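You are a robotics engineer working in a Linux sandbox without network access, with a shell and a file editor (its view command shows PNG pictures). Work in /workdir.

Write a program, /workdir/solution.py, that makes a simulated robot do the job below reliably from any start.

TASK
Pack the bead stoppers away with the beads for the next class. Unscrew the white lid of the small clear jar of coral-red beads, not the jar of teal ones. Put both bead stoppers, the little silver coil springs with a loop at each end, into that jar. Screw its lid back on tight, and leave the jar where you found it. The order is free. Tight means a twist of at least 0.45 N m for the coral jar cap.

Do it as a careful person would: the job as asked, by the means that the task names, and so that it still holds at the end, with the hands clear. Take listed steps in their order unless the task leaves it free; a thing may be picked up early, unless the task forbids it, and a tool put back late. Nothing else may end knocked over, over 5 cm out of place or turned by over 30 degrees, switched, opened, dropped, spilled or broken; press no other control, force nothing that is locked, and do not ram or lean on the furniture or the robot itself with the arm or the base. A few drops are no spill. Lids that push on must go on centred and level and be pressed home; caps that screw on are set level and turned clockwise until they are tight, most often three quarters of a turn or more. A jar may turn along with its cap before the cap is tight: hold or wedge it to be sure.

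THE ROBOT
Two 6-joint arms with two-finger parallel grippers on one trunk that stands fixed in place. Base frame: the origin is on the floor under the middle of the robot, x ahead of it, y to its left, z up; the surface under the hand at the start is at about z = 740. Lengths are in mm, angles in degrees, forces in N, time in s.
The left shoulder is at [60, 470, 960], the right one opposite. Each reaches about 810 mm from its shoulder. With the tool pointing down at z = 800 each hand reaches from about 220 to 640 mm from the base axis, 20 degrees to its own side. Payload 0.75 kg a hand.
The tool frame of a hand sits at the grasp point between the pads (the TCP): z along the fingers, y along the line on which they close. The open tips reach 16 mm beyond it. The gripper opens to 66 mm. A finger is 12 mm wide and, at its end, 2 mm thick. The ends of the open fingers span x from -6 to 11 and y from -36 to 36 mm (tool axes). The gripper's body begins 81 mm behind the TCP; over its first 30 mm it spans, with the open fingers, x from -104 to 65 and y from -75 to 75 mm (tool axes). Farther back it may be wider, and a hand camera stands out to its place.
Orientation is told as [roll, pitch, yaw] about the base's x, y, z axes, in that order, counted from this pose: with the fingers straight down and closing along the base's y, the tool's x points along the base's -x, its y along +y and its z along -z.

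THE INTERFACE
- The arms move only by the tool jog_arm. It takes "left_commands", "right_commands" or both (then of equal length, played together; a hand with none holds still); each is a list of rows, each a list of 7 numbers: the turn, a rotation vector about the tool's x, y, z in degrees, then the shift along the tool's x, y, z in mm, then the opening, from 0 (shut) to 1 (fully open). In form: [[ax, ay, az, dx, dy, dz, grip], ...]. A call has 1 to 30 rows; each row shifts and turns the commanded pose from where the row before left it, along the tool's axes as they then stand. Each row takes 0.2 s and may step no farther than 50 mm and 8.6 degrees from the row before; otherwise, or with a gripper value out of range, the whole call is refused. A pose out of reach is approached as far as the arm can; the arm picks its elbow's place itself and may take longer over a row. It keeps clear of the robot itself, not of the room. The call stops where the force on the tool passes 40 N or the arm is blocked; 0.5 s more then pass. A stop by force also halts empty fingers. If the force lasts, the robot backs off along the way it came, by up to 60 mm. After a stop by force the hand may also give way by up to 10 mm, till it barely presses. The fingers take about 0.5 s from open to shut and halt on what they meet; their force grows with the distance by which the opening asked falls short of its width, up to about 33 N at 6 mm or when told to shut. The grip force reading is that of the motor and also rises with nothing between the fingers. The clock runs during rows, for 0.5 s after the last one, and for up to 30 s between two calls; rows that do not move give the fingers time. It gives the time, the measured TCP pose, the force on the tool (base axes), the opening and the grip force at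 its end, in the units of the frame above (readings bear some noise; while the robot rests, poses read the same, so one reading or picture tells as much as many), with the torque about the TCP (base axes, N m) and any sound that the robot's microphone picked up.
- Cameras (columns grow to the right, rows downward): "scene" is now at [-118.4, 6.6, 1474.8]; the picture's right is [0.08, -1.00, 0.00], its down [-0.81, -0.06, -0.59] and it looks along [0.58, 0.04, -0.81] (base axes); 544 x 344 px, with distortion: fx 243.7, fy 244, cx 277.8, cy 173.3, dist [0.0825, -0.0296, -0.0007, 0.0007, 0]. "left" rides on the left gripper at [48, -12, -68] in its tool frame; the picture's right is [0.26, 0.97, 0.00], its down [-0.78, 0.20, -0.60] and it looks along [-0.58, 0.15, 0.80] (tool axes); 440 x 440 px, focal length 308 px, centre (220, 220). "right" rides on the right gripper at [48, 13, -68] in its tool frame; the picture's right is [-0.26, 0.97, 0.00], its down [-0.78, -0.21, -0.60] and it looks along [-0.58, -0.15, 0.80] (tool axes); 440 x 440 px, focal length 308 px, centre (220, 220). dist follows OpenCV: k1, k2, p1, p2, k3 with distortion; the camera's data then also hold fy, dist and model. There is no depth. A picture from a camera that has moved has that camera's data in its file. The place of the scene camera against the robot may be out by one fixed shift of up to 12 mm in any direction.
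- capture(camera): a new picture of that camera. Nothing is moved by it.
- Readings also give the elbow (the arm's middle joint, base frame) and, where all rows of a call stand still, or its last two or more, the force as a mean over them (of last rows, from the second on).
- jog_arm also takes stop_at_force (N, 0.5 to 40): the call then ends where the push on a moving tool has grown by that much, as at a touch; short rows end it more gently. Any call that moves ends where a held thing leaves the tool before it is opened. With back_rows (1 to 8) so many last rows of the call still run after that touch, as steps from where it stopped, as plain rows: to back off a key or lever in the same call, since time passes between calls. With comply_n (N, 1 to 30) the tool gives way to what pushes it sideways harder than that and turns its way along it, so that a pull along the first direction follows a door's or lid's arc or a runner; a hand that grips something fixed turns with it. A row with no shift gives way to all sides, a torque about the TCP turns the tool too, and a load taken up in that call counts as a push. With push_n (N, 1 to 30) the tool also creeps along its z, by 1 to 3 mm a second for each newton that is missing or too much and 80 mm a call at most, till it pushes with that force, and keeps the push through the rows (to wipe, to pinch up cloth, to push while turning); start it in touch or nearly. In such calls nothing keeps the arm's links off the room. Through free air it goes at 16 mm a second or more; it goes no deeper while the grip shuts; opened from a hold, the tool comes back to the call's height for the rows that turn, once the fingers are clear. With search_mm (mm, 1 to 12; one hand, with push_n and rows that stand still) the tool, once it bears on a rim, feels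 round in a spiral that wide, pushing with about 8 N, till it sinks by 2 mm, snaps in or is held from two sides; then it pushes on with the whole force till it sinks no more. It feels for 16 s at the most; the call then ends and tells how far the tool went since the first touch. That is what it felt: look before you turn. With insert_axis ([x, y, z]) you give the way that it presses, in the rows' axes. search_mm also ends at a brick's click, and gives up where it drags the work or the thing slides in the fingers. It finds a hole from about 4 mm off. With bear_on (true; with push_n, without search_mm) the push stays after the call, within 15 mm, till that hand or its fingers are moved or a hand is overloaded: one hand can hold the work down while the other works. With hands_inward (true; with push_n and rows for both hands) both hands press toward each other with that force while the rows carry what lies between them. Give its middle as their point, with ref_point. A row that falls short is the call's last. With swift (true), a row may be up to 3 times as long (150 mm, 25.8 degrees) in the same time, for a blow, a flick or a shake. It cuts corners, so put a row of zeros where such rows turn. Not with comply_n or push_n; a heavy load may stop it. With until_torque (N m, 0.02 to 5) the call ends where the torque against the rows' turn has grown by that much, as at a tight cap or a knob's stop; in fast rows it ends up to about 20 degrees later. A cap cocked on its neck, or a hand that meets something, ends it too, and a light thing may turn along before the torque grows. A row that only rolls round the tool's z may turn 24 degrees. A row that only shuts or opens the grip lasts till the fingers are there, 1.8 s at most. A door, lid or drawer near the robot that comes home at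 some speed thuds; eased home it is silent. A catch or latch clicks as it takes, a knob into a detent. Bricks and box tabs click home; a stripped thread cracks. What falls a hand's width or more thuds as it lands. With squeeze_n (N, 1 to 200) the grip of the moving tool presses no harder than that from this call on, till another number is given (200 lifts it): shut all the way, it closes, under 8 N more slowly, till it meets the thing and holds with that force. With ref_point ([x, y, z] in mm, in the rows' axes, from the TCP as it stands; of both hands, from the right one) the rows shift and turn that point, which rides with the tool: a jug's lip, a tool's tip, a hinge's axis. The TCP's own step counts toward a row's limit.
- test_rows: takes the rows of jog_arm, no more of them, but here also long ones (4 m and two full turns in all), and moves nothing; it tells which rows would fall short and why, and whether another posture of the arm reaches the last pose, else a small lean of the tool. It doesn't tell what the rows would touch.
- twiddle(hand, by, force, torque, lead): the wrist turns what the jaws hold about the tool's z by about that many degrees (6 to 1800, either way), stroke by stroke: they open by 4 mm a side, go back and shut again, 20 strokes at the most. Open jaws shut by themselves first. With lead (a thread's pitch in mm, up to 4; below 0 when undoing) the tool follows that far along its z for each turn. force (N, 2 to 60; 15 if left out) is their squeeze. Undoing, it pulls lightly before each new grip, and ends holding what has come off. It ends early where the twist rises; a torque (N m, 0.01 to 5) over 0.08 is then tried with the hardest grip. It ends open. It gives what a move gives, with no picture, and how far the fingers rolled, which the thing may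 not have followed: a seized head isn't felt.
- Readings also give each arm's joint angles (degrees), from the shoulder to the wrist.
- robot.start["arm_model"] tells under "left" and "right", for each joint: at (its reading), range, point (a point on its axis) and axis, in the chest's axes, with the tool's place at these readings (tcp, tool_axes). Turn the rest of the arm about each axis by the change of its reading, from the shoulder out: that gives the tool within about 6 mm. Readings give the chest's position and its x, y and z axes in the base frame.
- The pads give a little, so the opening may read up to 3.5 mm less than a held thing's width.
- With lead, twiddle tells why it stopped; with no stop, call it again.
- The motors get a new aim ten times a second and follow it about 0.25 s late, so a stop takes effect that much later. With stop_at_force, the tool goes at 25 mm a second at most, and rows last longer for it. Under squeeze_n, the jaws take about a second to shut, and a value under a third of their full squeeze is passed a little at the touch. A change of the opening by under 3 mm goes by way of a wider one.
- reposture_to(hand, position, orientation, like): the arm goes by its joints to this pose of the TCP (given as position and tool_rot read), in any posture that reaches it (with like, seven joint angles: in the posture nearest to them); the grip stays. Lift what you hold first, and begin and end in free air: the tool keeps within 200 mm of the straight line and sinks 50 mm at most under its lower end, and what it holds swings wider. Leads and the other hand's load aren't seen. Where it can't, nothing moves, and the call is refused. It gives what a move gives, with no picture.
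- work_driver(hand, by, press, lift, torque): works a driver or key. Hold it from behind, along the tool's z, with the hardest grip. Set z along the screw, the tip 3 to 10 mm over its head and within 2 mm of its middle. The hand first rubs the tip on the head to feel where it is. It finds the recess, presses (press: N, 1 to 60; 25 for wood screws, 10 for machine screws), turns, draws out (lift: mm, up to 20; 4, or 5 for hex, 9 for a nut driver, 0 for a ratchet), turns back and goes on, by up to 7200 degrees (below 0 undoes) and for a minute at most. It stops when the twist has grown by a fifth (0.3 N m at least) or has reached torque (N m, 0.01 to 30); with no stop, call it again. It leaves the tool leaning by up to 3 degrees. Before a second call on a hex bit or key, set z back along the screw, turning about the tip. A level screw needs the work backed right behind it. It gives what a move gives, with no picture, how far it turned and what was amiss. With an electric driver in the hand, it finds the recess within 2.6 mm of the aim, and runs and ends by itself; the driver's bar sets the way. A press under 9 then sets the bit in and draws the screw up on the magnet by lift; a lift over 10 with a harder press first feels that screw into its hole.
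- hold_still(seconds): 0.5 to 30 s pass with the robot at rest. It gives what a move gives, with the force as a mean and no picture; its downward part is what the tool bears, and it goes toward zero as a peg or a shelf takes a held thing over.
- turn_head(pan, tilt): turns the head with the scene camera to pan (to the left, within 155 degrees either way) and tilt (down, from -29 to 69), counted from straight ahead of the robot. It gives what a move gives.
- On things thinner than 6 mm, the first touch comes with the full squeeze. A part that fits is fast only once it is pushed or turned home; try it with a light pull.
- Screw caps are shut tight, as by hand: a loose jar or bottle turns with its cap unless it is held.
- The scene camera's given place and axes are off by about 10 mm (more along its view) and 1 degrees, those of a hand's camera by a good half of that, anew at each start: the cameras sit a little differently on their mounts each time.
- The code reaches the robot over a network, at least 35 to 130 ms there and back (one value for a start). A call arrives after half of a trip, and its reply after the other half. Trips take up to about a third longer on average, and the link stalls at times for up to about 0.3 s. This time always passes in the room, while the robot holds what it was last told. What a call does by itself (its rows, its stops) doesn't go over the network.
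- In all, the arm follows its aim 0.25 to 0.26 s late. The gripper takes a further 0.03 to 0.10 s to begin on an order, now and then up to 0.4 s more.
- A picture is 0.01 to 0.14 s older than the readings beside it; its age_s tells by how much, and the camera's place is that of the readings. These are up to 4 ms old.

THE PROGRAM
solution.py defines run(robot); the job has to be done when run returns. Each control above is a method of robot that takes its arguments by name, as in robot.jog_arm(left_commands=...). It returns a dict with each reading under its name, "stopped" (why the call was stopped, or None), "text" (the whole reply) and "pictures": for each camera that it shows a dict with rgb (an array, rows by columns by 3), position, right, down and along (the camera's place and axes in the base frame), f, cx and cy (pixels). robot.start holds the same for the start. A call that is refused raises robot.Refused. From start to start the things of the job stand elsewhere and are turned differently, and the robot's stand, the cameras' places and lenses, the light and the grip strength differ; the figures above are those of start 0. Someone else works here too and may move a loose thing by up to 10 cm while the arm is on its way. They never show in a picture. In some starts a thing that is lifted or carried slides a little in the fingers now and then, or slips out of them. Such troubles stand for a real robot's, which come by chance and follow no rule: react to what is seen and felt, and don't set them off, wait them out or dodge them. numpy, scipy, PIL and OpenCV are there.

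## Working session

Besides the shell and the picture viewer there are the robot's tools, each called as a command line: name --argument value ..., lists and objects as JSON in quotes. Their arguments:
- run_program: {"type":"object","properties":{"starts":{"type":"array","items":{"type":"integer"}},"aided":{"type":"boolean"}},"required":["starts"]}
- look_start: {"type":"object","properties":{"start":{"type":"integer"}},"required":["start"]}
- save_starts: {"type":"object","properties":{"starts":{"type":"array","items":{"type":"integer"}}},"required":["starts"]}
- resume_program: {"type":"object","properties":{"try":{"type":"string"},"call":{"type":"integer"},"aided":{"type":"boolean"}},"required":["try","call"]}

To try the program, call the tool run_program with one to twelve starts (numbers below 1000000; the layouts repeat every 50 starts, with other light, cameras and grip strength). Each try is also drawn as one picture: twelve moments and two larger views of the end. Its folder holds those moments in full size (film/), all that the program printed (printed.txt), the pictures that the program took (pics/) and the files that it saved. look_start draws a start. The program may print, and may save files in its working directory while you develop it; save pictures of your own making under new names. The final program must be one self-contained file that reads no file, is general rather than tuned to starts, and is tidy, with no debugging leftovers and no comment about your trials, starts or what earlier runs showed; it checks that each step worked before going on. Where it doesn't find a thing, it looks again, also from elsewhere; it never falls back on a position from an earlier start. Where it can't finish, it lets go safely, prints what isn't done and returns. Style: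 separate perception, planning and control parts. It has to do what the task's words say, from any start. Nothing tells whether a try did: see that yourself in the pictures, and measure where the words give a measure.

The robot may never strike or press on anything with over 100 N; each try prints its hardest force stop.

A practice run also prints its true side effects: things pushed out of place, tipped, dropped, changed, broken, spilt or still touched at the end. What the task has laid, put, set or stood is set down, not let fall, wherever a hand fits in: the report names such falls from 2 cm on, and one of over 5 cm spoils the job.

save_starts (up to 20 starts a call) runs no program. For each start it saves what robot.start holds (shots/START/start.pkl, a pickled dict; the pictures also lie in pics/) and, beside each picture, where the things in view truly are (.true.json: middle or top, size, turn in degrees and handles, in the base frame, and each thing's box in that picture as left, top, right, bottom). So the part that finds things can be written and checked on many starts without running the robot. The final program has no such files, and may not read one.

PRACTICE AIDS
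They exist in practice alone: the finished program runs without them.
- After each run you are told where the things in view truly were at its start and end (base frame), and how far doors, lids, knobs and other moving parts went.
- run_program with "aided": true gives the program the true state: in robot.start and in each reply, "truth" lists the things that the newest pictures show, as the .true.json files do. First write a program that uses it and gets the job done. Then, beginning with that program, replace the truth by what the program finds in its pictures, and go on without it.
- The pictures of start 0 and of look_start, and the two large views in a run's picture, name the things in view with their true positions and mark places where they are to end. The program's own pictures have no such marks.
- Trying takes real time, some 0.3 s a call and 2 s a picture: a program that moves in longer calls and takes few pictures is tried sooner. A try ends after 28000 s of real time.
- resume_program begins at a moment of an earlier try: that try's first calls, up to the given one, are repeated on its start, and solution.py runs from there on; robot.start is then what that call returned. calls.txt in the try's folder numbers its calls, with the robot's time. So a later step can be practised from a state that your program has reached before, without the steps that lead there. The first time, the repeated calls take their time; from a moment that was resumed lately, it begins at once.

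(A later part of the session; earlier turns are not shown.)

```bash
cd /workdir; cat src/50_task.py
```

```text
# ---------------------------------------------------------------------------------------------------------------------
# The job
# ---------------------------------------------------------------------------------------------------------------------

STOPPER_COUNT = 2
THREAD_PITCH, THREAD_TURN = 3.5, 255.0
SEATED_HEIGHT = 3.5                     # of a lid that rests on the neck, over its place when closed
TIGHT_TORQUE, TORQUE_MARGIN = 0.45, 0.15        # the margin is for the wrist's friction, which grows with the load
SNUG_TORQUE, AIMED_TORQUE = 0.3, 0.76
EDGE_ON_AREA, PLAIN_AREA = 50.0, 150.0  # square mm that a stopper in the jar covers: at the least, and beyond doubt


class LostSight(Failure):
    """A thing is not where it was last seen."""


class Mark:
    """The middle of the closed lid as an arm finds it in one posture, with the hand's lean there."""

    def __init__(self, arm, centre):
        self.arm, self.centre, self.lean = arm, centre, arm.lean

    def recall(self, drift=0.0):
        self.arm.lean = self.lean
        return self.centre + drift


def see_lid(arm, guess, spread):
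    """The lid near the guess; if it doesn't show, the hand backs off a little and looks again."""
    lid = find_lid(arm.look(), guess, spread)
    if lid is None:
        lid = find_lid(arm.look(), guess, spread + 15, tilt_spread=8)
    if lid is None and not arm.holding:
        arm.move(arm.pose.advanced(-15), step=8)
        lid = find_lid(arm.look(), guess, spread + 15)
    if lid is None:
        raise LostSight(f"the {arm.side} camera doesn't find the lid")
    return lid


def count_near(point, places):
    return sum(np.linalg.norm(point - place) < 30 for place in places)


def attempt(step, undo, times=3):
    """Run step; where it loses sight of something, undo it and start it afresh."""
    for times_left in reversed(range(times)):
        try:
            return step()
        except LostSight:
            undo()
            if not times_left:
                raise


class Jar:
    """Finding, holding, opening and closing the jar."""

    def __init__(self, rig, left, right):
        self.rig, self.left, self.right = rig, left, right
        self.front = self.side = self.mouth = self.top = None       # marks for the four postures at the jar
        self.front_pose = self.release_pitch = None                 # the left hand's stand-off; its slant at the mouth
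        self.seat = None                                            # the closed lid, in the holding left hand's frame
        self.seat_over_beads = None                                 # the way from the beads to there
        self.home = None                                            # where the right hand first found the lid
        self.drift = np.zeros(3)                                    # how far the jar has moved since it was marked
        self.lid_state = "untouched"

    @property
    def centre(self):
        return self.top.centre + self.drift

    def centre_in(self, view):
        """The middle of the closed lid as that view has it, if it shows the beads; else as the right hand found it."""
        beads = locate_beads(view, self.centre - UP * BEADS_UNDER_LID, 45)
        return self.centre if beads is None else beads + UP * BEADS_UNDER_LID

    # --- Finding it --------------------------------------------------------------------------------------------------

    def guesses(self):
        """Places where the lid may be: where it was, then by the head's camera, then by a sweep of the left hand."""
        def within_reach(view):
            places = [place + UP * BEADS_UNDER_LID for place, _ in coral_patches(view, LID_Z - BEADS_UNDER_LID)]
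            return [place for place in places if np.linalg.norm(place - left.kinematics.shoulder) < 850 and
                    np.linalg.norm(place - right.kinematics.shoulder) < 700]

        left, right = self.left, self.right
        if self.home is not None:
            yield self.home
        yield from within_reach(self.rig.scene_view())
        for pan in (-20, 10):
            self.rig.call("turn_head", pan=pan, tilt=55)
            yield from within_reach(self.rig.scene_view())
        for point in plan_survey((330, 470), (-200, 0, 200), LID_Z, left.pose.p):
            right.stand_aside(point)
            view = left.look_at(point, 300)
            yield from within_reach(view) if view else []

    def find(self):
        """Find coral beads under a white lid with the left camera; gives roughly the lid's middle."""
        for guess in self.guesses():
            self.right.stand_aside(guess)
            view = self.left.look_at(guess - UP * 20, 230)
            beads = view and locate_beads(view, guess - UP * BEADS_UNDER_LID, 150)
            if beads is not None and is_white(view, Lid(beads + UP * BEADS_UNDER_LID)):
                return beads + UP * BEADS_UNDER_LID
        raise Failure("the jar of coral beads wasn't found")

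    def mark_front(self, guess):
        """Note where the jar is for the stand-off from which the left camera will watch it."""
        left = self.left
        self.front_pose = plan_view(left.kinematics, left.mount, guess - UP * 30, 200)
        if self.front_pose is None:
            raise Failure("the jar is out of the left hand's reach")
        left.swing(self.front_pose)
        left.settle(self.front_pose, 3)
        beads = locate_beads(left.look(), guess - UP * BEADS_UNDER_LID, 60)
        if beads is None:
            raise LostSight("the left camera doesn't find the jar")
        self.front, self.drift = Mark(left, beads + UP * BEADS_UNDER_LID), np.zeros(3)

    def mark_mouth(self, centre):
        """While the lid is on and easy to see, note where the jar is for the posture that will fill it. Where the lid
        doesn't stand out from what lies behind it, look from higher or lower."""
        left, places = self.left, list(IN_SIGHT)
        self.release_pitch = plan_release_pitch(left.kinematics, centre)
        for _ in range(7):
            left.swing(Pose.placing(places[0], centre, left.lean @ facing(left.kinematics, centre, self.release_pitch)))
            lid = find_lid(left.look(), Lid(centre), (6, 30, 2.5), tilt_spread=2)
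            if lid is None:
                places.append(places.pop(0))
                continue
            expected, centre = centre, left.level_by(lid).centre
            if np.linalg.norm(centre - expected) < 5:
                self.mouth = Mark(left, centre)
                left.swing(self.front_pose)
                return
        left.swing(self.front_pose)
        raise LostSight("the left camera gets no clear view of the lid")

    def inspect(self):
        """See from the front where the open jar stands now; gives that view and where the beads are in it."""
        left = self.left
        expected = self.front.recall(self.drift) - UP * BEADS_UNDER_LID
        for _ in range(3):
            pose = self.front_pose.shifted(self.drift)
            left.swing(pose)
            left.settle(pose, 2.5)
            view = left.look()
            beads = locate_beads(view, expected, 130)
            if beads is not None:
                surprise = np.linalg.norm(beads - expected)
                self.drift, expected = self.drift + beads - expected, beads
                if surprise < 8:
                    return view, beads
        raise Failure("the open jar is no longer in sight")

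    # --- The left hand on the jar ------------------------------------------------------------------------------------

    def go_beside(self, centre):
        """Bring the left hand level with the jar, short of it; gives the lid as seen from there."""
        left = self.left
        grip = plan_jar_grip(left.kinematics, centre)
        left.swing(grip.advanced(-115).shifted(UP * 25))
        left.settle(grip.advanced(-80), 4)
        guess = nearest_beads(left.look(), centre - UP * BEADS_UNDER_LID) + UP * BEADS_UNDER_LID
        if np.linalg.norm(guess - centre) > 100:
            raise LostSight("the jar isn't in front of the left hand")
        left.settle(plan_jar_grip(left.kinematics, guess).advanced(-75), 8)
        return left.level_by(see_lid(left, Lid(guess), 25))

    def hold_closed(self, centre):
        left = self.left
        lid = self.go_beside(centre)
        for back, within in ((24, 2.0), (0, 1.5)):
            left.settle(plan_jar_grip(left.kinematics, lid.centre).advanced(-back), within, step=12)
            lid = left.level_by(see_lid(left, lid, 7))
        self.clasp(lid.centre)
        self.seat = see_lid(left, lid, 5).seen_from(left.pose)
        self.side = Mark(left, left.pose.outward(self.seat.centre))
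        beads = locate_beads_beside(left.look(), self.side.centre - UP * BEADS_UNDER_LID)
        self.seat_over_beads = None if beads is None else self.side.centre - beads

    def hold_open(self):
        left = self.left
        self.inspect()
        centre = self.side.recall(self.drift)
        grip = plan_jar_grip(left.kinematics, centre)
        left.swing(grip.advanced(-115).shifted(UP * 25))
        for back, within in ((65, 4.0), (24, 1.5)):
            left.settle(grip.advanced(-back), within)
        centre = self.centre_by_beads(centre)
        self.clasp(centre)
        self.note_seat(centre)

    def centre_by_beads(self, guess):
        """The middle of the closed lid, going by the beads before the left hand; the guess if they don't tell."""
        if self.seat_over_beads is None:
            return guess
        beads = locate_beads_beside(self.left.look(), guess - self.seat_over_beads)
        return guess if beads is None else beads + self.seat_over_beads

    def note_seat(self, guess):
        """Note how high and how deep the jar lies in the left hand; sideways the fingers centre it."""
        centre = self.left.pose.inward(self.centre_by_beads(guess))
        self.seat = Lid([centre[0], self.seat.centre[1], centre[2]], self.seat.axis)

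    def clasp(self, centre):
        left = self.left
        grip = plan_jar_grip(left.kinematics, centre)
        left.settle(grip, 1.3, step=8)
        if np.linalg.norm((left.pose.p - grip.p) * [1, 1, 0.6]) > 5:
            raise LostSight("the left hand doesn't get round the jar")
        left.set_grip(0)
        if abs(left.opening - 2 * JAR_RADIUS) > 7:
            raise LostSight("the left hand missed the jar")

    def unclasp(self):
        """If the left hand is beside the jar, open it and draw it back."""
        left = self.left
        held = left.pose
        if held.p[2] < LID_Z and held.R[2, 2] > -0.4:
            left.set_grip(FULL_OPENING)
            left.move(held.advanced(-65), step=12)
            left.move(held.advanced(-115).shifted(UP * 50))

    # --- The right hand on the lid -----------------------------------------------------------------------------------

    def grip_lid(self, lid, roll):
        """Take the lid from above, with the wrist at that roll."""
        right = self.right
        if np.linalg.norm(right.pose.p - lid.centre) > 60:
            right.swing(Pose(lid.centre + UP * 70, facing(right.kinematics, lid.centre, 90)))
            lid = right.level_by(see_lid(right, lid, 35))
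        right.roll(roll - right.joints[5], pace=20)
        for _ in range(3):
            right.settle(plan_lid_grip(right.pose, lid).advanced(-24), 2.0, step=10)
            lid = see_lid(right, lid, 10)
            grip = plan_lid_grip(right.pose, lid)
            right.settle(grip.advanced(-18), 1.2, step=5)
            right.move(grip, step=4, pressing=True)
            if right.pose.p[2] < grip.p[2] + 7:
                break
        else:
            raise LostSight("the right fingers land on top of the lid")
        lid = see_lid(right, lid, 6)
        right.settle(plan_lid_grip(right.pose, lid), 1.2)
        right.set_grip(0)
        if abs(right.opening - 2 * LID_RADIUS) > 5:
            raise LostSight("the right hand missed the lid")
        return lid

    def let_go_of_lid(self, height):
        self.right.set_grip(FULL_OPENING)
        self.right.move(self.right.pose.advanced(-height), step=8)

    def regrip_lid(self, roll):
        lid = LID_IN_HAND.carried_by(self.right.pose)
        self.let_go_of_lid(20)
        attempt(lambda: self.grip_lid(lid, roll), undo=lambda: self.let_go_of_lid(20))

    def check_lid_held(self):
        if not self.right.holding:
            raise LostSight("the lid has slipped out of the right hand")

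    def lid_in_hand(self):
        """The held lid in the right hand's frame."""
        right = self.right
        self.check_lid_held()
        lid = find_lid(right.look(), LID_IN_HAND.carried_by(right.pose), 12, tilt_spread=10)
        return lid.seen_from(right.pose) if lid else LID_IN_HAND

    def find_fallen_lid(self):
        """Look for the lid on the jar, then on the table under the right hand's way."""
        right, (x, y, _) = self.right, self.centre
        survey = plan_survey((x - 60, x + 80), (y - 130, y - 270, y - 410), TABLE_Z + LID_HEIGHT / 2, right.pose.p)
        for point in [self.centre, *survey]:
            view = right.look_at(point, 250)
            lid = view and find_lid(view, Lid(point), (100, 100, 10), least_support=0.86)
            if lid:
                return lid
        raise Failure("the lid has slipped out of the right hand and wasn't found again")

    def regain_lid(self):
        """Take up the lid that has slipped out of the right hand, while the left one holds the jar."""
        right = self.right
        right.rise()
        right.set_grip(FULL_OPENING)
        lid = self.find_fallen_lid()
        on_jar = lid.centre[2] > LID_Z - 25
        if not on_jar and not can_take_lid(right.kinematics, lid.centre, self.centre):
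            raise Failure("the lid has fallen where the right hand can't get at it")
        attempt(lambda: self.grip_lid(lid, -ROLL_RANGE if on_jar else 0), undo=lambda: self.let_go_of_lid(65))
        if on_jar:
            self.unscrew()
        right.rise()

    def lid_over_seat(self, height):
        """The place at that height over the closed lid's, and the held lid: as the left camera sees it, or else by the
        right hand's reckoning."""
        seat = self.seat.carried_by(self.left.pose)
        goal = Lid(seat.centre + seat.axis * height, seat.axis)
        for spread, tilt_spread in ((12, 3), (22, 7)):
            lid = find_lid(self.left.look(), goal, spread, tilt_spread, least_support=0.68)
            if lid:
                return goal, lid
        lid = self.lid_in_hand().carried_by(self.right.pose)
        return goal, Lid(seat.centre + lid.centre - self.centre, lid.axis)

    def lid_lies_at(self, height, within):
        goal, lid = self.lid_over_seat(height)
        return abs(lid.centre[2] - goal.centre[2]) < within and angle_between(lid.axis, goal.axis) < 4

    def shift(self, shift):
        """Set the closed jar, which the right hand holds by its lid, down a little to one side."""
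        right = self.right
< truncated lines 319-420 >
..."""
        right = self.right
        right.move(right.pose.shifted(miss - UP * 11), step=2, pressing=True)
        if self.lid_lies_at(SEATED_HEIGHT, 2.0):
            return True
        self.check_lid_held()
        right.feel_round(search_width, push=7.0)
        return self.lid_lies_at(SEATED_HEIGHT, 2.0)

    def screw_on(self):
        """Turn the lid clockwise until it is tight; tells whether it went down straight."""
        right = self.right
        turned, drag = 0.0, 0.2
        while turned < 2.5 * THREAD_TURN:
            if right.joints[5] > ROLL_RANGE - 35:
                self.regrip_lid(-ROLL_RANGE)
            start = right.joints[5]
            room, free = ROLL_RANGE - 25 - start, THREAD_TURN - 50 - turned
            if free > 10:
                stopped = right.roll(min(room, free), THREAD_PITCH, until_torque=0.35)
                drag = drag if stopped else np.clip(right.twist, 0.08, 0.3)
            else:
                stopped = right.roll(room, THREAD_PITCH, pace=3, until_torque=0.25)
            if stopped and self.tighten(SNUG_TORQUE, drag) > SNUG_TORQUE:
                if not self.lid_lies_at(0, 2.0):
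                    return False
                if self.tighten(AIMED_TORQUE, drag) > TIGHT_TORQUE + TORQUE_MARGIN:
                    self.lid_state = "tight"
                    return True
                self.lid_state, turned = "shut, but not tight", turned + THREAD_TURN / 2
            turned += max(right.joints[5] - start, 10)
        return self.lid_state != "loose"

    def tighten(self, aim, drag):
        """Wind the wrist up degree by degree until the torque reaches aim or grows no more; gives the greatest torque
        beyond the wrist's own drag. The lid moves in jerks, so only the mean over three steps counts."""
        right = self.right
        twists, peak, steps_since_peak = [0.0, 0.0], 0.0, 0
        while peak <= aim and steps_since_peak < 8 and len(twists) < 40 and right.joints[5] < ROLL_RANGE + 5:
            right.roll(1.0)
            twists.append(right.twist - drag)
            torque = np.mean(twists[-3:])
            peak, steps_since_peak = (torque, 0) if torque > peak else (peak, steps_since_peak + 1)
        return peak

    def put_home(self):
        """Let go of the closed jar, and set it back if it has strayed from where it was found."""
        right = self.right
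        self.let_go_of_lid(25)
        self.unclasp()
        for _ in range(3):
            lid = see_lid(right, Lid(LID_IN_HAND.carried_by(right.pose.advanced(25)).centre), 12)
            self.drift = lid.centre - self.top.centre
            if np.linalg.norm((self.home - lid.centre)[:2]) < 5:
                break
            self.shift((self.home - self.grip_lid(lid, 0).centre) * [1, 1, 0])
            self.let_go_of_lid(25)
        self.let_go()

    def let_go(self):
        """Take both hands away from the jar."""
        if self.right.pose.p[2] < LID_Z + 50:
            self.let_go_of_lid(60)
        self.unclasp()


class Picker:
    """One hand's work on the table: finding stoppers, picking them up and laying things down."""

    FAINT, CLEAR = 0.048, 0.065         # scores of a stopper from afar
    # On the way down: how far short of the stopper the hand looks, how exactly, how widely, and the least score
    CLOSE_LOOKS = ((STAND_OFF, 4.0, 35, 0.08), (26.0, 2.0, 10, 0.05), (HOVER, 1.5, 6, 0.04))

    def __init__(self, arm, other_arm, jar, survey_xs, survey_ys):
        self.arm, self.other_arm, self.jar = arm, other_arm, jar
        self.survey_xs, self.survey_ys = np.array(survey_xs), np.array(survey_ys)
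        self.hints, self.examined, self.misses, self.given_up = [], [], [], []
        self.misjudged = None           # a stopper that lay otherwise than it seemed from afar, as seen from close by

    def look_at(self, point):
        self.other_arm.stand_aside(point)
        return self.arm.look_at(point, 270)

    def note(self, view, half_width=160):
        """Keep what may be stoppers on the table as hints; gives the clear ones that are still worth a try."""
        found = find_stoppers(view, view.sighted(TABLE_Z + COIL_RADIUS), half_width, self.FAINT)
        found = [stopper for stopper in found if not count_near(stopper.centre, self.given_up)]
        for stopper in found:
            if not count_near(stopper.centre, self.hints + (self.examined if stopper.score < self.CLEAR else [])):
                self.hints.append(stopper.centre)
        return [stopper for stopper in found if stopper.score > self.CLEAR]

    def fetch(self):
        """Look at the hinted places, then all round the jar, and pick up the first stopper that can be had; gives its
        outline in the tool frame, or None."""
        jar = self.jar.centre
        survey = plan_survey(jar[0] + self.survey_xs, jar[1] + self.survey_ys, TABLE_Z, self.arm.pose.p)
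        self.examined, self.misses = [], []
        for _ in range(25):
            if not self.hints and not survey:
                break
            point = (self.hints or survey).pop(0)
            self.examined.append(point)
            view = self.look_at(point)
            found = self.note(view) if view else []
            load = self.try_for(found[0], self.jar.centre_in(view)) if found else None
            if load is not None:
                return load
        return None

    def try_for(self, stopper, jar):
        """Pick the stopper up or else rake it nearer; gives what pick gives. If it stays on the table, it is noted for
        another try, or given up after several."""
        self.hints = [hint for hint in self.hints if not count_near(hint, [stopper.centre])]
        if self.misjudged and count_near(self.misjudged.centre, [stopper.centre]):
            stopper, self.misjudged = Stopper(stopper.centre, self.misjudged.heading), None
        axes = plan_pick(self.arm.kinematics, stopper, jar)
        load = None if axes is None else self.pick(stopper, axes)
        if load is None:
            place = self.rake(stopper, jar) if axes is None else stopper.centre
            self.misses.append(place)
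            if count_near(place, self.misses) < 4:
                self.hints.insert(0, place)
            else:
                self.given_up.append(place)
        return load

    def pick(self, stopper, axes):
        """Pinch the stopper across its coil and lift it; gives its outline in the tool frame, or None."""
        arm, load = self.arm, None
        stopper = self.pinch(stopper, axes)
        if stopper and arm.holding and arm.opening < 18:
            load = load_in_hand(Pose([*arm.pose.p[:2], pick_pose(stopper, axes).p[2]], arm.pose.R), stopper)
        elif stopper:
            arm.set_grip(PICK_OPENING)
        arm.rise(CARRY_Z)
        if load is None or not arm.holding:
            arm.rise()
            arm.set_grip(FULL_OPENING)
            return None
        return load

    def pinch(self, stopper, axes):
        """Come down to the stopper picture by picture, set the fingertips on the table and close them; gives the
        stopper as last seen, or None if it is gone or lies another way."""
        arm = self.arm
        self.go_over(stopper, axes)
        for look in self.CLOSE_LOOKS:
            heading, stopper = stopper.heading, self.look_closely(stopper, axes, *look)
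            if stopper is None or abs(wrapped(stopper.heading - heading, 180)) > 35:
                self.misjudged = stopper
                return None
            axes = turn(UP * wrapped(stopper.heading - heading, 180)) @ axes
            if arm.opening > PICK_OPENING + 5:
                arm.set_grip(PICK_OPENING)
        self.come_down(pick_pose(stopper, axes))
        arm.shut_softly()
        return stopper

    def rake(self, stopper, jar):
        """Push a stopper that can't be picked up as it lies along the table; gives where to look for it."""
        arm, place = self.arm, stopper.centre
        plan = plan_rake(arm.kinematics, stopper, jar)
        if plan is None:
            return place
        axes, direction = plan
        self.go_over(stopper, axes)
        stopper = self.look_closely(stopper, axes, *self.CLOSE_LOOKS[0])
        if stopper:
            arm.set_grip(RAKE_OPENING)
            self.come_down(pick_pose(stopper, axes).shifted(-RAKE_RUN_UP * direction))
            arm.wipe((RAKE_RUN_UP + RAKE_LENGTH) * direction)
            place = place + RAKE_LENGTH * direction
        arm.rise()
        arm.set_grip(FULL_OPENING)
        return place

    def go_over(self, stopper, axes):
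        self.other_arm.stand_aside(stopper.centre)
        self.arm.swing(at_travel_height(stand_off(pick_pose(stopper, axes), STAND_OFF)))

    def look_closely(self, stopper, axes, distance, within, spread, least_score):
        self.arm.settle(stand_off(pick_pose(stopper, axes), distance), within, step=max(12, distance / 3), tries=4)
        return track_stopper(self.arm.look(), stopper, spread, least_score)

    def come_down(self, pose):
        """Set the fingertips on the table at that pose."""
        self.arm.settle(stand_off(pose, HOVER), 1.4, step=8, tries=4)
        self.arm.move(pose, step=4, pressing=True)
        self.arm.touch_down()

    def lay_down(self, toward):
        """Lay what the hand holds on bare table beside the jar, on the side toward that point; gives the place."""
        arm, jar = self.arm, self.jar.centre
        place = np.r_[jar[:2] + 170 * unit((toward - jar)[:2]), TABLE_Z + COIL_RADIUS]
        arm.rise()
        view = self.look_at(place)
        spot = view and Stopper(find_bare_spot(view, place, 40), bearing(place - arm.kinematics.shoulder))
        axes = spot and plan_pick(arm.kinematics, spot, jar)
        if axes is None:
            raise Failure(f"the {arm.side} hand finds no place for what it holds")
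        pose = pick_pose(spot, axes)
        arm.swing(at_travel_height(pose))
        arm.settle(pose.shifted(UP * 28), 4)
        arm.move(pose.shifted(UP * 16), step=4, pressing=True)
        arm.touch_down(rows=9)
        arm.set_grip(arm.opening + 16)
        arm.rise()
        arm.set_grip(FULL_OPENING)
        return spot.centre


class Job:
    """The whole job: the left hand packs, and the right one passes over what the left one can't pick up."""

    def __init__(self, robot):
        rig = Rig(robot)
        self.left, self.right = Arm(rig, "left"), Arm(rig, "right")
        self.jar = Jar(rig, self.left, self.right)
        self.packer = Picker(self.left, self.right, self.jar, (-70, 80), (360, 200, 40, -120))
        self.helper = Picker(self.right, self.left, self.jar, (-60, 100), (100, -60, -220))
        self.packed = 0

    def do(self):
        for arm in (self.left, self.right):
            arm.renew_aim()
            arm.calibrate_camera()
        self.packer.note(self.left.look(), half_width=220)
        for rounds_left in reversed(range(3)):
            self.jar.open()
            more_in_reach = self.pack()
            self.jar.close()
            if self.packed == STOPPER_COUNT or not rounds_left or not (more_in_reach or self.pass_over()):
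                return

    def pack(self):
        """Put stoppers into the open jar; tells whether it had to stop with some still within the left hand's reach."""
        contents = self.jar.inspect()
        for _ in range(4 * STOPPER_COUNT):
            load = self.packer.fetch()
            if load is None:
                return False
            let_go = any(self.left.holding and self.put_in(load) for _ in range(3))
            if self.left.holding:
                self.packer.hints.insert(0, self.packer.lay_down(self.left.kinematics.shoulder))
                return True
            self.left.set_grip(FULL_OPENING)
            before, contents = contents, self.jar.inspect()
            self.packed += changed_area(before, contents) > (EDGE_ON_AREA if let_go else PLAIN_AREA)
            if self.packed == STOPPER_COUNT:
                return False
        return True

    def put_in(self, load):
        """Lower the stopper into the jar's mouth and let it go there; tells whether it got that far."""
        arm, jar = self.left, self.jar
        arm.carry_low(jar.front_pose.shifted(jar.drift), jar.centre)
        jar.inspect()
        opening = max(arm.opening + 7, 20.0)
        mouth = jar.mouth.recall(jar.drift) + UP * RIM_OVER_LID
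        pose = plan_release(mouth, arm.lean @ facing(arm.kinematics, mouth, jar.release_pitch), load, opening)
        if not arm.holding or not reaches(arm.kinematics, arm.as_read(pose), stretch=0.985):
            return False
        arm.swing(pose.shifted(UP * 52))
        arm.move(pose.shifted(UP * 34), step=8)
        if arm.settle(pose.shifted(UP * 18), 2.0, step=8, tries=4):
            arm.settle(pose, 2.5, step=5, tries=4)
        arrived = arm.holding and np.linalg.norm((arm.pose.p - pose.p) * [1, 1, 0.4]) < 6
        if arrived:
            arm.set_grip(opening)
        arm.move(Pose([*arm.pose.p[:2], pose.p[2] + 35], arm.pose.R), step=8)
        return arrived

    def pass_over(self):
        """With the jar closed, lay a stopper where the left hand can have it; tells whether there was one."""
        self.left.swing_joints(self.left.rest_joints)
        self.helper.hints, self.helper.given_up = self.packer.given_up, []
        for _ in range(3):
            if self.helper.fetch() is None:
                return False
            place = self.helper.lay_down(self.left.kinematics.shoulder)
            view = self.helper.look_at(place)
            if view and any(np.linalg.norm(found.centre - place) < 60 for found in self.helper.note(view)):
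                self.packer.hints, self.packer.given_up = [place], []
                return True
        return False

    def wind_down(self):
        """Put down whatever is held and take the hands clear."""
        self.jar.unclasp()
        if self.left.holding:
            self.packer.lay_down(self.left.kinematics.shoulder)
        self.left.rise()
        if self.right.holding and (self.jar.lid_state == "off" or self.right.opening < LID_RADIUS):
            self.left.swing_joints(self.left.rest_joints)
            self.helper.lay_down(self.right.kinematics.shoulder)
        self.jar.let_go()

    def undone(self):
        """What is left of the job, in words."""
        things = [] if self.jar.lid_state == "tight" else [f"the lid is {self.jar.lid_state}"]
        if self.packed < STOPPER_COUNT:
            things.append(f"{STOPPER_COUNT - self.packed} of {STOPPER_COUNT} stoppers were not seen to go into the jar")
        return things


def run(robot):
    job = Job(robot)
    for step in (job.do, job.wind_down):
        try:
            step()
        except Exception as trouble:                # whatever went wrong, the hands still have to let go
            print(f"Stopped: {trouble}.")
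    undone = job.undone()
    print(f"Not done: {'; '.join(undone)}." if undone else "Both stoppers are in the jar and its lid is tight.")
```

```bash
cd /workdir; sed -n 315,425p src/50_task.py
```

```text
    def shift(self, shift):
        """Set the closed jar, which the right hand holds by its lid, down a little to one side."""
        right = self.right
        start = right.pose
        right.settle(start.shifted(UP * 5), 2, step=3)
        right.settle(start.shifted(UP * 5 + shift), 1.5, step=5)
        right.move(start.shifted(shift - UP * 2), step=2, pressing=True)

    # --- Opening -----------------------------------------------------------------------------------------------------

    def open(self):
        attempt(self.take_hold, undo=self.let_go)
        self.unscrew()
        attempt(self.carry_lid_aside, undo=self.regain_lid)
        self.unclasp()

    def take_hold(self):
        """Get the jar into the left hand and its lid into the right one; shift it first if it is too far for that."""
        left, right = self.left, self.right
        from_afar = self.find()
        from_side = self.go_beside(from_afar).centre
        shift = plan_jar_shift(left.kinematics, from_side, left.lean)
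        left.move(left.pose.advanced(-40).shifted(UP * 25))
        if shift.any():
            found = self.grip_lid(Lid(from_afar), 0).centre
            self.home = found if self.home is None else self.home
            self.shift(shift)
            self.let_go_of_lid(60)
            right.stand_aside(from_afar)
        self.mark_front(from_afar + shift)
        self.mark_mouth(from_side + shift)
        self.hold_closed(from_side + shift)
        self.top = Mark(right, self.grip_lid(Lid(from_afar + shift), ROLL_RANGE).centre)
        self.home = self.top.centre if self.home is None else self.home

    def unscrew(self):
        """Turn the wrist back to its end and lift the lid. If that wasn't enough, go on with a light twist only."""
        right = self.right
        self.lid_state = "loose"
        for most_torque in (3.0, 0.4, 0.4):
            right.roll(-ROLL_RANGE - right.joints[5], THREAD_PITCH, until_torque=most_torque)
            turned = right.pose
            right.move(turned.advanced(-11), step=3)
            goal, lid = self.lid_over_seat(13)
            if lid.centre[2] > goal.centre[2] - 6:
                self.lid_state = "off"
                return
            right.move(turned, step=3, pressing=True)
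            self.regrip_lid(ROLL_RANGE)
        raise Failure("the lid doesn't come off")

    def carry_lid_aside(self):
        self.right.move(self.right.pose.shifted(UP * 20), step=10)
        self.right.stand_aside(self.centre)
        self.check_lid_held()

    # --- Closing -----------------------------------------------------------------------------------------------------

    def close(self):
        attempt(self.hold_open, undo=self.unclasp)
        for _ in range(3):
            attempt(self.seat_lid, undo=self.regain_lid)
            if self.screw_on():
                self.put_home()
                return
            self.unscrew()
            self.note_seat(self.left.pose.outward(self.seat.centre))
        raise Failure("the lid doesn't go on straight")

    def seat_lid(self):
        """Bring the lid over the jar, line it up by the left camera and set it on the neck."""
        right = self.right
        centre = self.top.recall(self.drift)
        if np.linalg.norm(right.pose.p - centre) > 60:
            over = Pose(centre + UP * 35, facing(right.kinematics, centre, 90))
            right.swing_joints(np.r_[right.kinematics.posture(right.as_read(over))[:5], -ROLL_RANGE])
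        in_hand = self.lid_in_hand()
        right.settle(plan_lid_grip(right.pose, Lid(centre + UP * 15), in_hand), 2, step=8)
        for search_width in (3.0, 4.5, 6.0, 8.0):
            if self.lower_lid(self.line_up_lid(in_hand), search_width):
                break
            right.move(right.pose.shifted(UP * 8), step=3)
            self.note_seat(self.left.pose.outward(self.seat.centre))
        else:
            raise Failure("the lid doesn't sit on the neck")
        self.lid_state = "loose"
        in_hand = self.lid_in_hand()
        if np.linalg.norm(in_hand.centre[:2]) > 2.5 or angle_between(in_hand.axis, LID_IN_HAND.axis) > 4:
            right.roll(20, THREAD_PITCH)
            self.regrip_lid(-ROLL_RANGE)

    def line_up_lid(self, in_hand):
        """Bring the lid level and 11 mm over its closed place; gives the shift that is still missing."""
        right = self.right
        for tries_left in reversed(range(5)):
            self.check_lid_held()
            goal, lid = self.lid_over_seat(11)
            miss = goal.centre - lid.centre
            if not tries_left or np.linalg.norm(miss[:2]) < 0.9 and angle_between(lid.axis, goal.axis) < 1.5:
                return miss
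            target = Lid(right.pose.outward(in_hand.centre) + miss, goal.axis)
            right.settle(plan_lid_grip(right.pose, target, Lid(in_hand.centre, right.pose.R.T @ lid.axis)), 0.9, step=5)

    def lower_lid(self, miss, search_width):
        """Lower the lined-up lid, feeling round if it lands on the rim; tells whether it sits on the neck."""
        right = self.right
        right.move(right.pose.shifted(miss - UP * 11), step=2, pressing=True)
        if self.lid_lies_at(SEATED_HEIGHT, 2.0):
            return True
        self.check_lid_held()
```

```bash
cd /workdir; cat src/30_planning.py
```

```text
# ---------------------------------------------------------------------------------------------------------------------
# Planning
# ---------------------------------------------------------------------------------------------------------------------

JAR_IN_HAND = np.array([PAD_X, 0.0, 10.0])      # where the held point of each thing lies in the tool frame
LID_IN_HAND = Lid([0.0, 0.0, 9.3], -UP)
COIL_IN_HAND = np.array([PAD_X, 0.0, TIP_Z - COIL_RADIUS])
IN_SIGHT = ((8, 0, 60), (19, 0, 60), (-8, 0, 72))       # places ahead of the fingers and within the picture
HOLD_UNDER_LID, HOLD_PITCH = 40.0, 9.0
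PICK_OPENING, RAKE_OPENING = 25.0, 6.0
HOVER, STAND_OFF = 14.0, 60.0                   # of the last and the first close look at a stopper
RAKE_RUN_UP, RAKE_LENGTH = 18.0, 70.0           # the fingertips' way up to a stopper's middle, and on from there
CARRY_Z = TABLE_Z + 65.0                        # at this height a stopper passes over the flat things on the table
TRAVEL_Z = LID_Z + 45.0                         # at this height a hand passes over the jar
LONGEST_SHIFT = 26.0                            # the jar stands safely this far toward a corner of its block
ROLL_RANGE = 163.0
BLOCK_LEEWAY = 6.0                              # fingers are placed more exactly than the body behind them


def reaches(kinematics, pose, stretch=0.945, least_wrist=-180.0):
    """Whether the arm can move finely there: clear of its stops, within that share of its length and with its wrist
    bent down by at least that much."""
    if np.linalg.norm(pose.advanced(-kinematics.hand_length).p - kinematics.shoulder) > stretch * kinematics.arm_length:
        return False
    joints = kinematics.posture(pose)
    within = np.all((joints > kinematics.limits[:, 0] + 4) & (joints < kinematics.limits[:, 1] - 4))
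    return within and joints[4] > least_wrist and np.linalg.norm(kinematics.forward(joints).p - pose.p) < 1


def hand_points(opening):
    """Points all over the fingers, the gripper's body and its camera, in the tool frame."""
    def box(spans):
        return list(itertools.product(*(np.linspace(low, high, int((high - low) / 15) + 2) for low, high in spans)))

    fingers = [finger_section(opening, side, back) for side in (-1, 1) for back in range(0, 85, 5)]
    return np.vstack([*fingers, *map(box, BODY_BOXES)])


def clearance(pose, hand, jar):
    """How far those points of the hand stay from the jar and its block on their way straight down to pose, and the
    ones behind the fingers from the table."""
    points = pose.outward(hand)
    offsets, z = (points - jar)[:, :2], points[:, 2]
    from_jar = np.maximum(np.linalg.norm(offsets, axis=1) - JAR_RADIUS, z - LID_Z - LID_HEIGHT)
    from_block = np.maximum(np.abs(offsets).max(1) - BLOCK_SIZE / 2, z - TABLE_Z - BLOCK_SIZE) + BLOCK_LEEWAY
    return np.concatenate([from_jar, from_block, z[hand[:, 2] < -50] - TABLE_Z]).min()


def has_room(poses, hand, jar, least_clearance):
    """Whether at all these poses the hand keeps that clear of the things around it and of the robot's own base."""
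    def from_base(pose):
        x, _, z = pose.outward(hand).T
        return np.maximum(x - BASE_FRONT_X, z - BASE_TOP_Z).min()

    return all(min(clearance(pose, hand, jar), from_base(pose)) > least_clearance for pose in poses)


def facing(kinematics, point, pitch):
    """Tool axes with the fingers pointing from the shoulder toward point, that many degrees below level."""
    return attitude(0, pitch - 90, bearing(point - kinematics.shoulder))


def at_travel_height(pose):
    return pose.shifted(UP * max(TRAVEL_Z - pose.p[2], 0.0))


def plan_view(kinematics, mount, point, distance):
    """A pose from which the camera sees point, clear of the fingers and as steeply as it can: from that distance, or
    from farther off if the hand would be too low."""
    sight = mount.R @ SIGHT
    for pitch in range(110, 35, -5):
        pose = Pose.placing(mount.p + distance * sight, point, facing(kinematics, point, pitch))
        ray = pose.R @ sight
        pose = pose.shifted(ray * max(TRAVEL_Z - 10 - pose.p[2], 0.0) / ray[2])
        if reaches(kinematics, pose):
            return pose
    return None


def plan_survey(xs, ys, z, first):
    """A grid of points to look at, each the nearest to the one before."""
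    points, route = [np.array([x, y, z]) for x in xs for y in ys], [first]
    while points:
        route.append(points.pop(int(np.argmin(np.linalg.norm(np.array(points) - route[-1], axis=1)))))
    return route[1:]


def plan_jar_grip(kinematics, lid_centre):
    """The hand around the jar's wall, from the side."""
    return Pose.placing(JAR_IN_HAND, lid_centre - UP * HOLD_UNDER_LID, facing(kinematics, lid_centre, HOLD_PITCH))


def plan_jar_shift(kinematics, lid_centre, lean):
    """The least shift of the jar that lets this arm hold it, as a vector."""
    for distance in np.arange(0, LONGEST_SHIFT + 1, 2.0):
        shift = distance * unit(np.sign(kinematics.shoulder - lid_centre) * [1, 1, 0])
        grip = plan_jar_grip(kinematics, lid_centre + shift)
        if reaches(kinematics, Pose(grip.p, lean.T @ grip.R), stretch=0.97):
            break
    return shift


def plan_lid_grip(hand, lid, in_hand=LID_IN_HAND):
    """The pose, rolled as the hand is now, that brings in_hand (in the tool frame) onto lid."""
    return Pose.placing(in_hand.centre, lid.centre, turn_onto(hand.R @ in_hand.axis, lid.axis) @ hand.R)


def can_take_lid(kinematics, centre, jar):
    """Whether the upright hand gets down to a lid that lies beside the jar."""
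    pose = Pose.placing(LID_IN_HAND.centre, centre, facing(kinematics, centre, 90))
    return has_room([pose], hand_points(FULL_OPENING), jar, 12) and reaches(kinematics, pose, stretch=0.97)


def pick_pose(stopper, axes):
    """The hand with these axes and with its fingers on both sides of the coil."""
    return Pose.placing(COIL_IN_HAND, stopper.centre, axes)


def stand_off(pose, distance):
    """That far short of pose: a little above it, then back along the fingers, so that it stays in view."""
    return pose.shifted(UP * HOVER).advanced(HOVER - distance)


def plan_pick(kinematics, stopper, jar, opening=PICK_OPENING):
    """Tool axes for the pick that are as upright as the reach and the jar allow; None if there are none. The hand may
    lean far along the coil but little across it, as both fingertips must get down to the table."""
    usual, hand = facing(kinematics, stopper.centre, 90)[:, 0], hand_points(opening)
    choices = []
    for along, across, roll in itertools.product(range(-40, 41, 5), range(-10, 11, 5), (0, 180)):
        axes = attitude(across, 0, stopper.heading) @ turn([0, along, 0]) @ turn(UP * roll)
        choices.append((abs(along) + 2.5 * abs(across) - 12 * usual @ axes[:, 0], axes))
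    choices.sort(key=lambda choice: choice[0])
    for stretch, least_clearance, least_wrist in ((0.945, 25, 22), (0.97, 12, 18)):
        for _, axes in choices:
            pose = pick_pose(stopper, axes)
            way = (pose, stand_off(pose, STAND_OFF))
            if has_room(way, hand, jar, least_clearance) and reaches(kinematics, pose, stretch, least_wrist):
                return axes
    return None


def plan_rake(kinematics, stopper, jar):
    """Tool axes and a direction in which the fingertips can push a stopper along the table: toward the shoulder or
    clear of the jar, and broadside on if possible. None if there are none."""
    def awkwardness(course):
        return abs(course - inward) + 0.7 * abs(wrapped(course + 90 - stopper.heading, 180))

    hand, inward = hand_points(RAKE_OPENING), bearing(kinematics.shoulder - stopper.centre)
    for course in sorted(inward + np.arange(-100, 101, 20), key=awkwardness):
        direction = turn(UP * course)[:, 0]
        way = stopper.centre + np.outer(np.linspace(-RAKE_RUN_UP, RAKE_LENGTH, 5), direction)
        near_table_edge = way[-1, 0] < min(stopper.centre[0], jar[0] - 90)
        if near_table_edge or np.linalg.norm((way[-1] - jar)[:2]) < 95:
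            continue
        for heading in (course, inward, bearing(stopper.centre - jar)):
            axes = plan_pick(kinematics, Stopper(way[0], heading), jar, RAKE_OPENING)
            if axes is not None and has_room([Pose.placing(COIL_IN_HAND, point, axes) for point in way], hand, jar, 12):
                return axes, direction
    return None


def plan_low_way(kinematics, joints, target, jar):
    """Joint angles that lead to target and gain their height as late as the jar allows; None if it is in the way."""
    goal, hand = kinematics.posture(target), hand_points(PICK_OPENING)
    for height_power in (3, 2, 1):
        path = kinematics.sweep(joints, goal, height_power)
        if all(clearance(kinematics.forward(step), hand, jar) > 30 for step in path):
            return path
    return None


def load_in_hand(hand, stopper):
    """Points on the outside of a stopper, in the frame of the hand that has pinched its coil and thereby centred it."""
    coil, loops = stopper_outline(stopper.heading, stopper.roll)
    return np.vstack([coil, *loops]) @ hand.R + hand.inward(stopper.centre) * [1, 0, 1]


def plan_release_pitch(kinematics, mouth):
    """A slant at which the arm reaches over the jar's mouth and a stopper goes in end first."""
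    for pitch in range(46, 19, -3):
        if reaches(kinematics, Pose.placing(COIL_IN_HAND, mouth, facing(kinematics, mouth, pitch))):
            break
    return pitch


def plan_release(mouth, axes, load, opening):
    """The pose with the load (points in the tool frame) centred in the jar, as deep as the opened fingers can go."""
    spread = load @ axes.T
    over_rim = Pose(mouth - (spread.min(0) + spread.max(0)) / 2, axes)
    fingers = np.vstack([finger_section(opening, side, back) for side in (-1, 1) for back in range(62)])
    fingers = over_rim.outward(fingers) - mouth
    over_wall = np.linalg.norm(fingers[:, :2], axis=1) > MOUTH_RADIUS - 2.0
    return over_rim.shifted(UP * (3.0 - fingers[over_wall, 2].min()))
```

```bash
cd /workdir; cat src/40_control.py
```

```text
# ---------------------------------------------------------------------------------------------------------------------
# Control
# ---------------------------------------------------------------------------------------------------------------------

class Rig:
    """The robot with its latest readings."""

    def __init__(self, robot):
        self.robot, self.reading = robot, dict(robot.start)

    def call(self, control, **arguments):
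        reply = getattr(self.robot, control)(**arguments)
        self.reading.update({key: value for key, value in reply.items() if key != "pictures"})
        return reply

    def picture(self, camera):
        return self.call("capture", camera=camera)["pictures"][camera]

    def scene_view(self):
        picture = self.picture("scene")
        return View(picture, stated_camera(picture))


class Arm:
    """One arm with its gripper and camera.

    Friction holds each joint still until its aim is far enough ahead of it. The arm adds that lead to every move and
    takes it back afterwards, so that the joints don't creep; it learns their sag as it goes. The hand's true attitude
    differs from the one that is read; lean is the turn between the two, as last measured by the camera.
    """

    ROW_SHIFT, ROW_TURN, ROWS = 45.0, 8.0, 30
    END_MARGINS = np.outer([1.0, 0.4, 1.0, 1.0, 1.0, 6.0], [1, -1])
    GREATEST_SAG = np.array([1.5, 5.0, 4.0, 2.0, 3.0, 2.0])

    def __init__(self, rig, side):
        self.rig, self.side = rig, side
        self.kinematics = Kinematics(rig.robot.start, side)
        self.lean, self.grip = np.eye(3), 1.0
        self.aim, self.sag = self.read_pose, np.zeros(6)
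        self.sag_when_sure = self.sag           # kept while the commanded pose is only a guess; else None
        self.stated_mount = self.read_pose.inverse() @ stated_camera(rig.robot.start["pictures"][side])
        self.mount, self.rest_joints = None, self.joints

    def read(self, name):
        return self.rig.reading[f"{self.side}_{name}"]

    @property
    def read_pose(self):
        return Pose(self.read("position"), attitude(*self.read("tool_rot")))

    @property
    def pose(self):
        pose = self.read_pose
        return Pose(pose.p, self.lean @ pose.R)

    @property
    def joints(self):
        return self.kinematics.inverse(self.read_pose, np.array(self.read("joint angles"))[self.kinematics.moving])

    @property
    def opening(self):
        return self.read("opening")

    @property
    def holding(self):
        return self.grip == 0 and self.opening > 4.5

    @property
    def twist(self):
        """The torque against a clockwise turn, as seen from above."""
        return self.read("ft_torque")[2]

    def as_read(self, pose):
        return Pose(pose.p, self.lean.T @ pose.R)

    def look(self):
        return View(self.rig.picture(self.side), self.pose @ self.mount, self.pose, self.opening)

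    def look_at(self, point, distance):
        """A view of point from about that distance; None if the arm can't get there."""
        pose = plan_view(self.kinematics, self.mount, point, distance)
        if pose is None:
            return None
        self.swing(pose)
        return self.look()

    def level_by(self, lid):
        """Correct the hand's attitude by a lid that is known to be level; gives the lid in the corrected frame."""
        in_hand = lid.seen_from(self.pose)
        self.lean = turn_onto(lid.axis, UP) @ self.lean
        return in_hand.carried_by(self.pose)

    def _dead_band(self):
        reach = np.linalg.norm((self.pose.p - self.kinematics.shoulder)[:2])
        return np.array([0.12, 0.5 + 0.001 * reach, 0.38, 0.12, 0.18, 0.08])

    def _rows(self, aims):
        """Rows through these aims, none of them longer than a row may be."""
        rows = []
        for aim in aims:
            start, spin = self.aim, turn_vector(aim.R @ self.aim.R.T)
            count = int(max(np.linalg.norm(aim.p - start.p) / self.ROW_SHIFT, np.linalg.norm(spin) / self.ROW_TURN)) + 1
            for share in np.arange(1, count + 1) / count:
                following = Pose(start.p + share * (aim.p - start.p), turn(share * spin) @ start.R)
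                step = self.aim.inverse() @ following
                rows.append([*turn_vector(step.R), *step.p, self.grip])
                self.aim = following
        return rows

    def play(self, rows, **options):
        """Run rows; gives the reason if they ended early."""
        for first in range(0, len(rows), self.ROWS):
            batch = np.array(rows[first:first + self.ROWS], float).tolist()
            reply = self.rig.call("jog_arm", **{f"{self.side}_commands": batch}, **options)
            stopped = reply["stopped"] or next((key for key in reply if "out of reach" in key), None)
            if stopped:
                self._guess_aim(self.read_pose)
                return stopped
        return None

    def _guess_aim(self, pose):
        self.aim = pose
        if self.sag_when_sure is None:
            self.sag_when_sure = self.sag

    def renew_aim(self):
        """After a touch or a stop the commanded pose is only roughly known. In free air, set it anew."""
        if self.sag_when_sure is not None:
            with contextlib.suppress(self.rig.robot.Refused):
                self.reposture(self.joints)

    def _aim_at(self, joints):
        return self.kinematics.forward(np.clip(joints, *(self.kinematics.limits + self.END_MARGINS).T))

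    def _follow(self, path, pressing=False, **options):
        """Go through a list of joint angles, allowing for friction. Unless the move is to end pressing on something,
        relax afterwards and learn from where the joints come to rest."""
        band, aims, previous, way = self._dead_band(), [], self.joints, np.zeros(6)
        for joints in path:
            way = np.clip(way + (joints - previous) / 0.08, -1, 1)
            aims.append(self._aim_at(joints + self.sag + band * way))
            previous = joints
        aims += [aims[-1]] * 2
        if pressing:
            return self.play(self._rows(aims), **options)
        stopped = self.play(self._rows(aims + [self._aim_at(previous + self.sag)]), **options)
        if not stopped:
            short = np.where(np.abs(way) > 0.99, previous - self.joints, 0.0)
            self.sag = np.clip(self.sag + 0.8 * short, -self.GREATEST_SAG, self.GREATEST_SAG)
        return stopped

    def move(self, target, step=25.0, **options):
        """Move along a straight line, by step mm a row."""
        start, target = self.read_pose, self.as_read(target)
        spin = turn_vector(target.R @ start.R.T)
        count = int(max(np.linalg.norm(target.p - start.p) / step, np.linalg.norm(spin) / 6.5)) + 1
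        path = [self.joints]
        for share in np.arange(1, count + 1) / count:
            waypoint = Pose(start.p + share * (target.p - start.p), turn(share * spin) @ start.R)
            path.append(self.kinematics.inverse(waypoint, path[-1]))
        return self._follow(path[1:], **options)

    def reposture(self, joints):
        """Have the robot go to these joint angles by itself. Unlike rows, this always gets past a straight wrist, and
        it leaves the commanded pose exactly known."""
        sag = self.sag if self.sag_when_sure is None else self.sag_when_sure
        pose, like = self._aim_at(joints + sag), np.array(self.read("joint angles"))
        like[self.kinematics.moving] = joints
        reply = self.rig.call("reposture_to", hand=self.side, position=pose.p.tolist(),
                              orientation=attitude_angles(pose.R).tolist(), like=like.tolist())
        self.aim, self.sag, self.sag_when_sure = pose, sag, None
        if reply["stopped"]:
            self._guess_aim(self.read_pose)

    def swing_joints(self, goal):
        """Move all joints together to goal. In a nearly straight arm friction alone can read as a push, so after a stop
        the arm goes on for as long as each try brings it nearer."""
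        nearest = np.inf
        for _ in range(8):
            self.renew_aim()
            stopped = self._follow(self.kinematics.sweep(self.joints, goal))
            if not stopped:
                return
            if "out of reach" in stopped and abs(self.joints[4]) < 8:
                self.reposture(goal)
                return
            before, nearest = nearest, np.linalg.norm(goal - self.joints)
            if nearest > before - 2.5:
                break
        raise Failure(f"the {self.side} arm is blocked")

    def swing(self, target):
        """Move by the joints into the arm's plain posture for target."""
        self.swing_joints(self.kinematics.posture(self.as_read(target)))

    def stand_aside(self, place):
        """Swing about the shoulder to this arm's own side of that place, out of the other hand's way."""
        shoulder, waist_axis = self.kinematics.shoulder, self.kinematics.axes[0]
        outward, offset = np.sign(shoulder[1]), (place - shoulder)[:2]
        swing = bearing(offset) + outward * np.degrees(250 / np.linalg.norm(offset)) - bearing(self.pose.p - shoulder)
        if outward * swing > 1:
            self.swing_joints(self.joints + [swing * waist_axis[2], 0, 0, 0, 0, 0])

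    def rise(self, z=TRAVEL_Z):
        """Go straight up to that height, slowly at first."""
        if self.pose.p[2] < TABLE_Z + 50:
            self.move(self.pose.shifted(UP * 25), step=8)
        if self.pose.p[2] < z - 15:
            self.move(self.pose.shifted(UP * (z - self.pose.p[2])))

    def carry_low(self, target, jar):
        """Head for target close above the table, so that what slips doesn't fall far; rise if the jar is in the way."""
        self.renew_aim()
        path = plan_low_way(self.kinematics, self.joints, self.as_read(target), jar)
        if path is None or self._follow(path):
            self.rise()

    def settle(self, target, within=1.2, step=25.0, tries=6):
        """Move straight to target and correct what is left; tells whether it came near."""
        stops = 0
        for _ in range(tries):
            miss = self.pose.inverse() @ target
            if stops > 1 or np.linalg.norm(miss.p) < within and np.linalg.norm(turn_vector(miss.R)) < 0.7 * within:
                break
            stops += bool(self.move(target, step))
        return np.linalg.norm(self.pose.p - target.p) < 2.5 * within

    def roll(self, angle, lead=0.0, pace=7.5, **options):
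        """Turn the wrist about the tool's z, going along it by lead mm for each whole turn."""
        count = int(abs(angle) / pace) + 1
        step = Pose(UP * lead * angle / 360 / count, turn(UP * angle / count))
        for _ in range(count):
            self.aim = self.aim @ step
        return self.play([[0, 0, angle / count, *step.p, self.grip]] * count, **options)

    def touch_down(self, rows=5):
        """Creep straight down until the hand bears lightly on something."""
        start = self.pose
        if not self.play([[0, 0, 0, 0, 0, 0, self.grip]] * rows, push_n=2.0, insert_axis=(-UP @ start.R).tolist()):
            self._guess_aim(self.aim.shifted(UP * (self.pose.p[2] - start.p[2] - 1.5)))

    def wipe(self, shift):
        """Move along the table, bearing lightly on it."""
        self.move(self.pose.shifted(shift), step=6, pressing=True, push_n=2.0, insert_axis=(-UP @ self.pose.R).tolist())
        self._guess_aim(self.read_pose)

    def feel_round(self, width, push):
        """Press along the tool's z and feel round in a spiral until what is held sinks in."""
        self.play([[0, 0, 0, 0, 0, 0, self.grip]] * 3, push_n=push, search_mm=width)
        self._guess_aim(self.read_pose)

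    def set_grip(self, opening, **options):
        self.grip = float(np.clip(opening / FULL_OPENING, 0, 1))
        rows = [[0, 0, 0, 0, 0, 0, self.grip]] * 2
        if self.play(rows, **options):
            self.play(rows, **options)

    def shut_softly(self):
        """Close with little force, so that fingertips on the table don't jerk the hand; then squeeze."""
        for squeeze in (10.0, 200.0):
            self.set_grip(0, squeeze_n=squeeze)

    def calibrate_camera(self):
        """Find where the camera truly sits on the hand, trying other backgrounds if need be."""
        picture = self.rig.robot.start["pictures"][self.side]
        for roll in (25, -50, 75, -100, None):
            self.mount = calibrate_mount(picture, self.stated_mount, FULL_OPENING)
            if self.mount is not None:
                return
            if roll is not None:
                self.set_grip(FULL_OPENING)
                self.roll(roll)
                picture = self.rig.picture(self.side)
        raise Failure(f"the {self.side} camera doesn't show its fingers")
```

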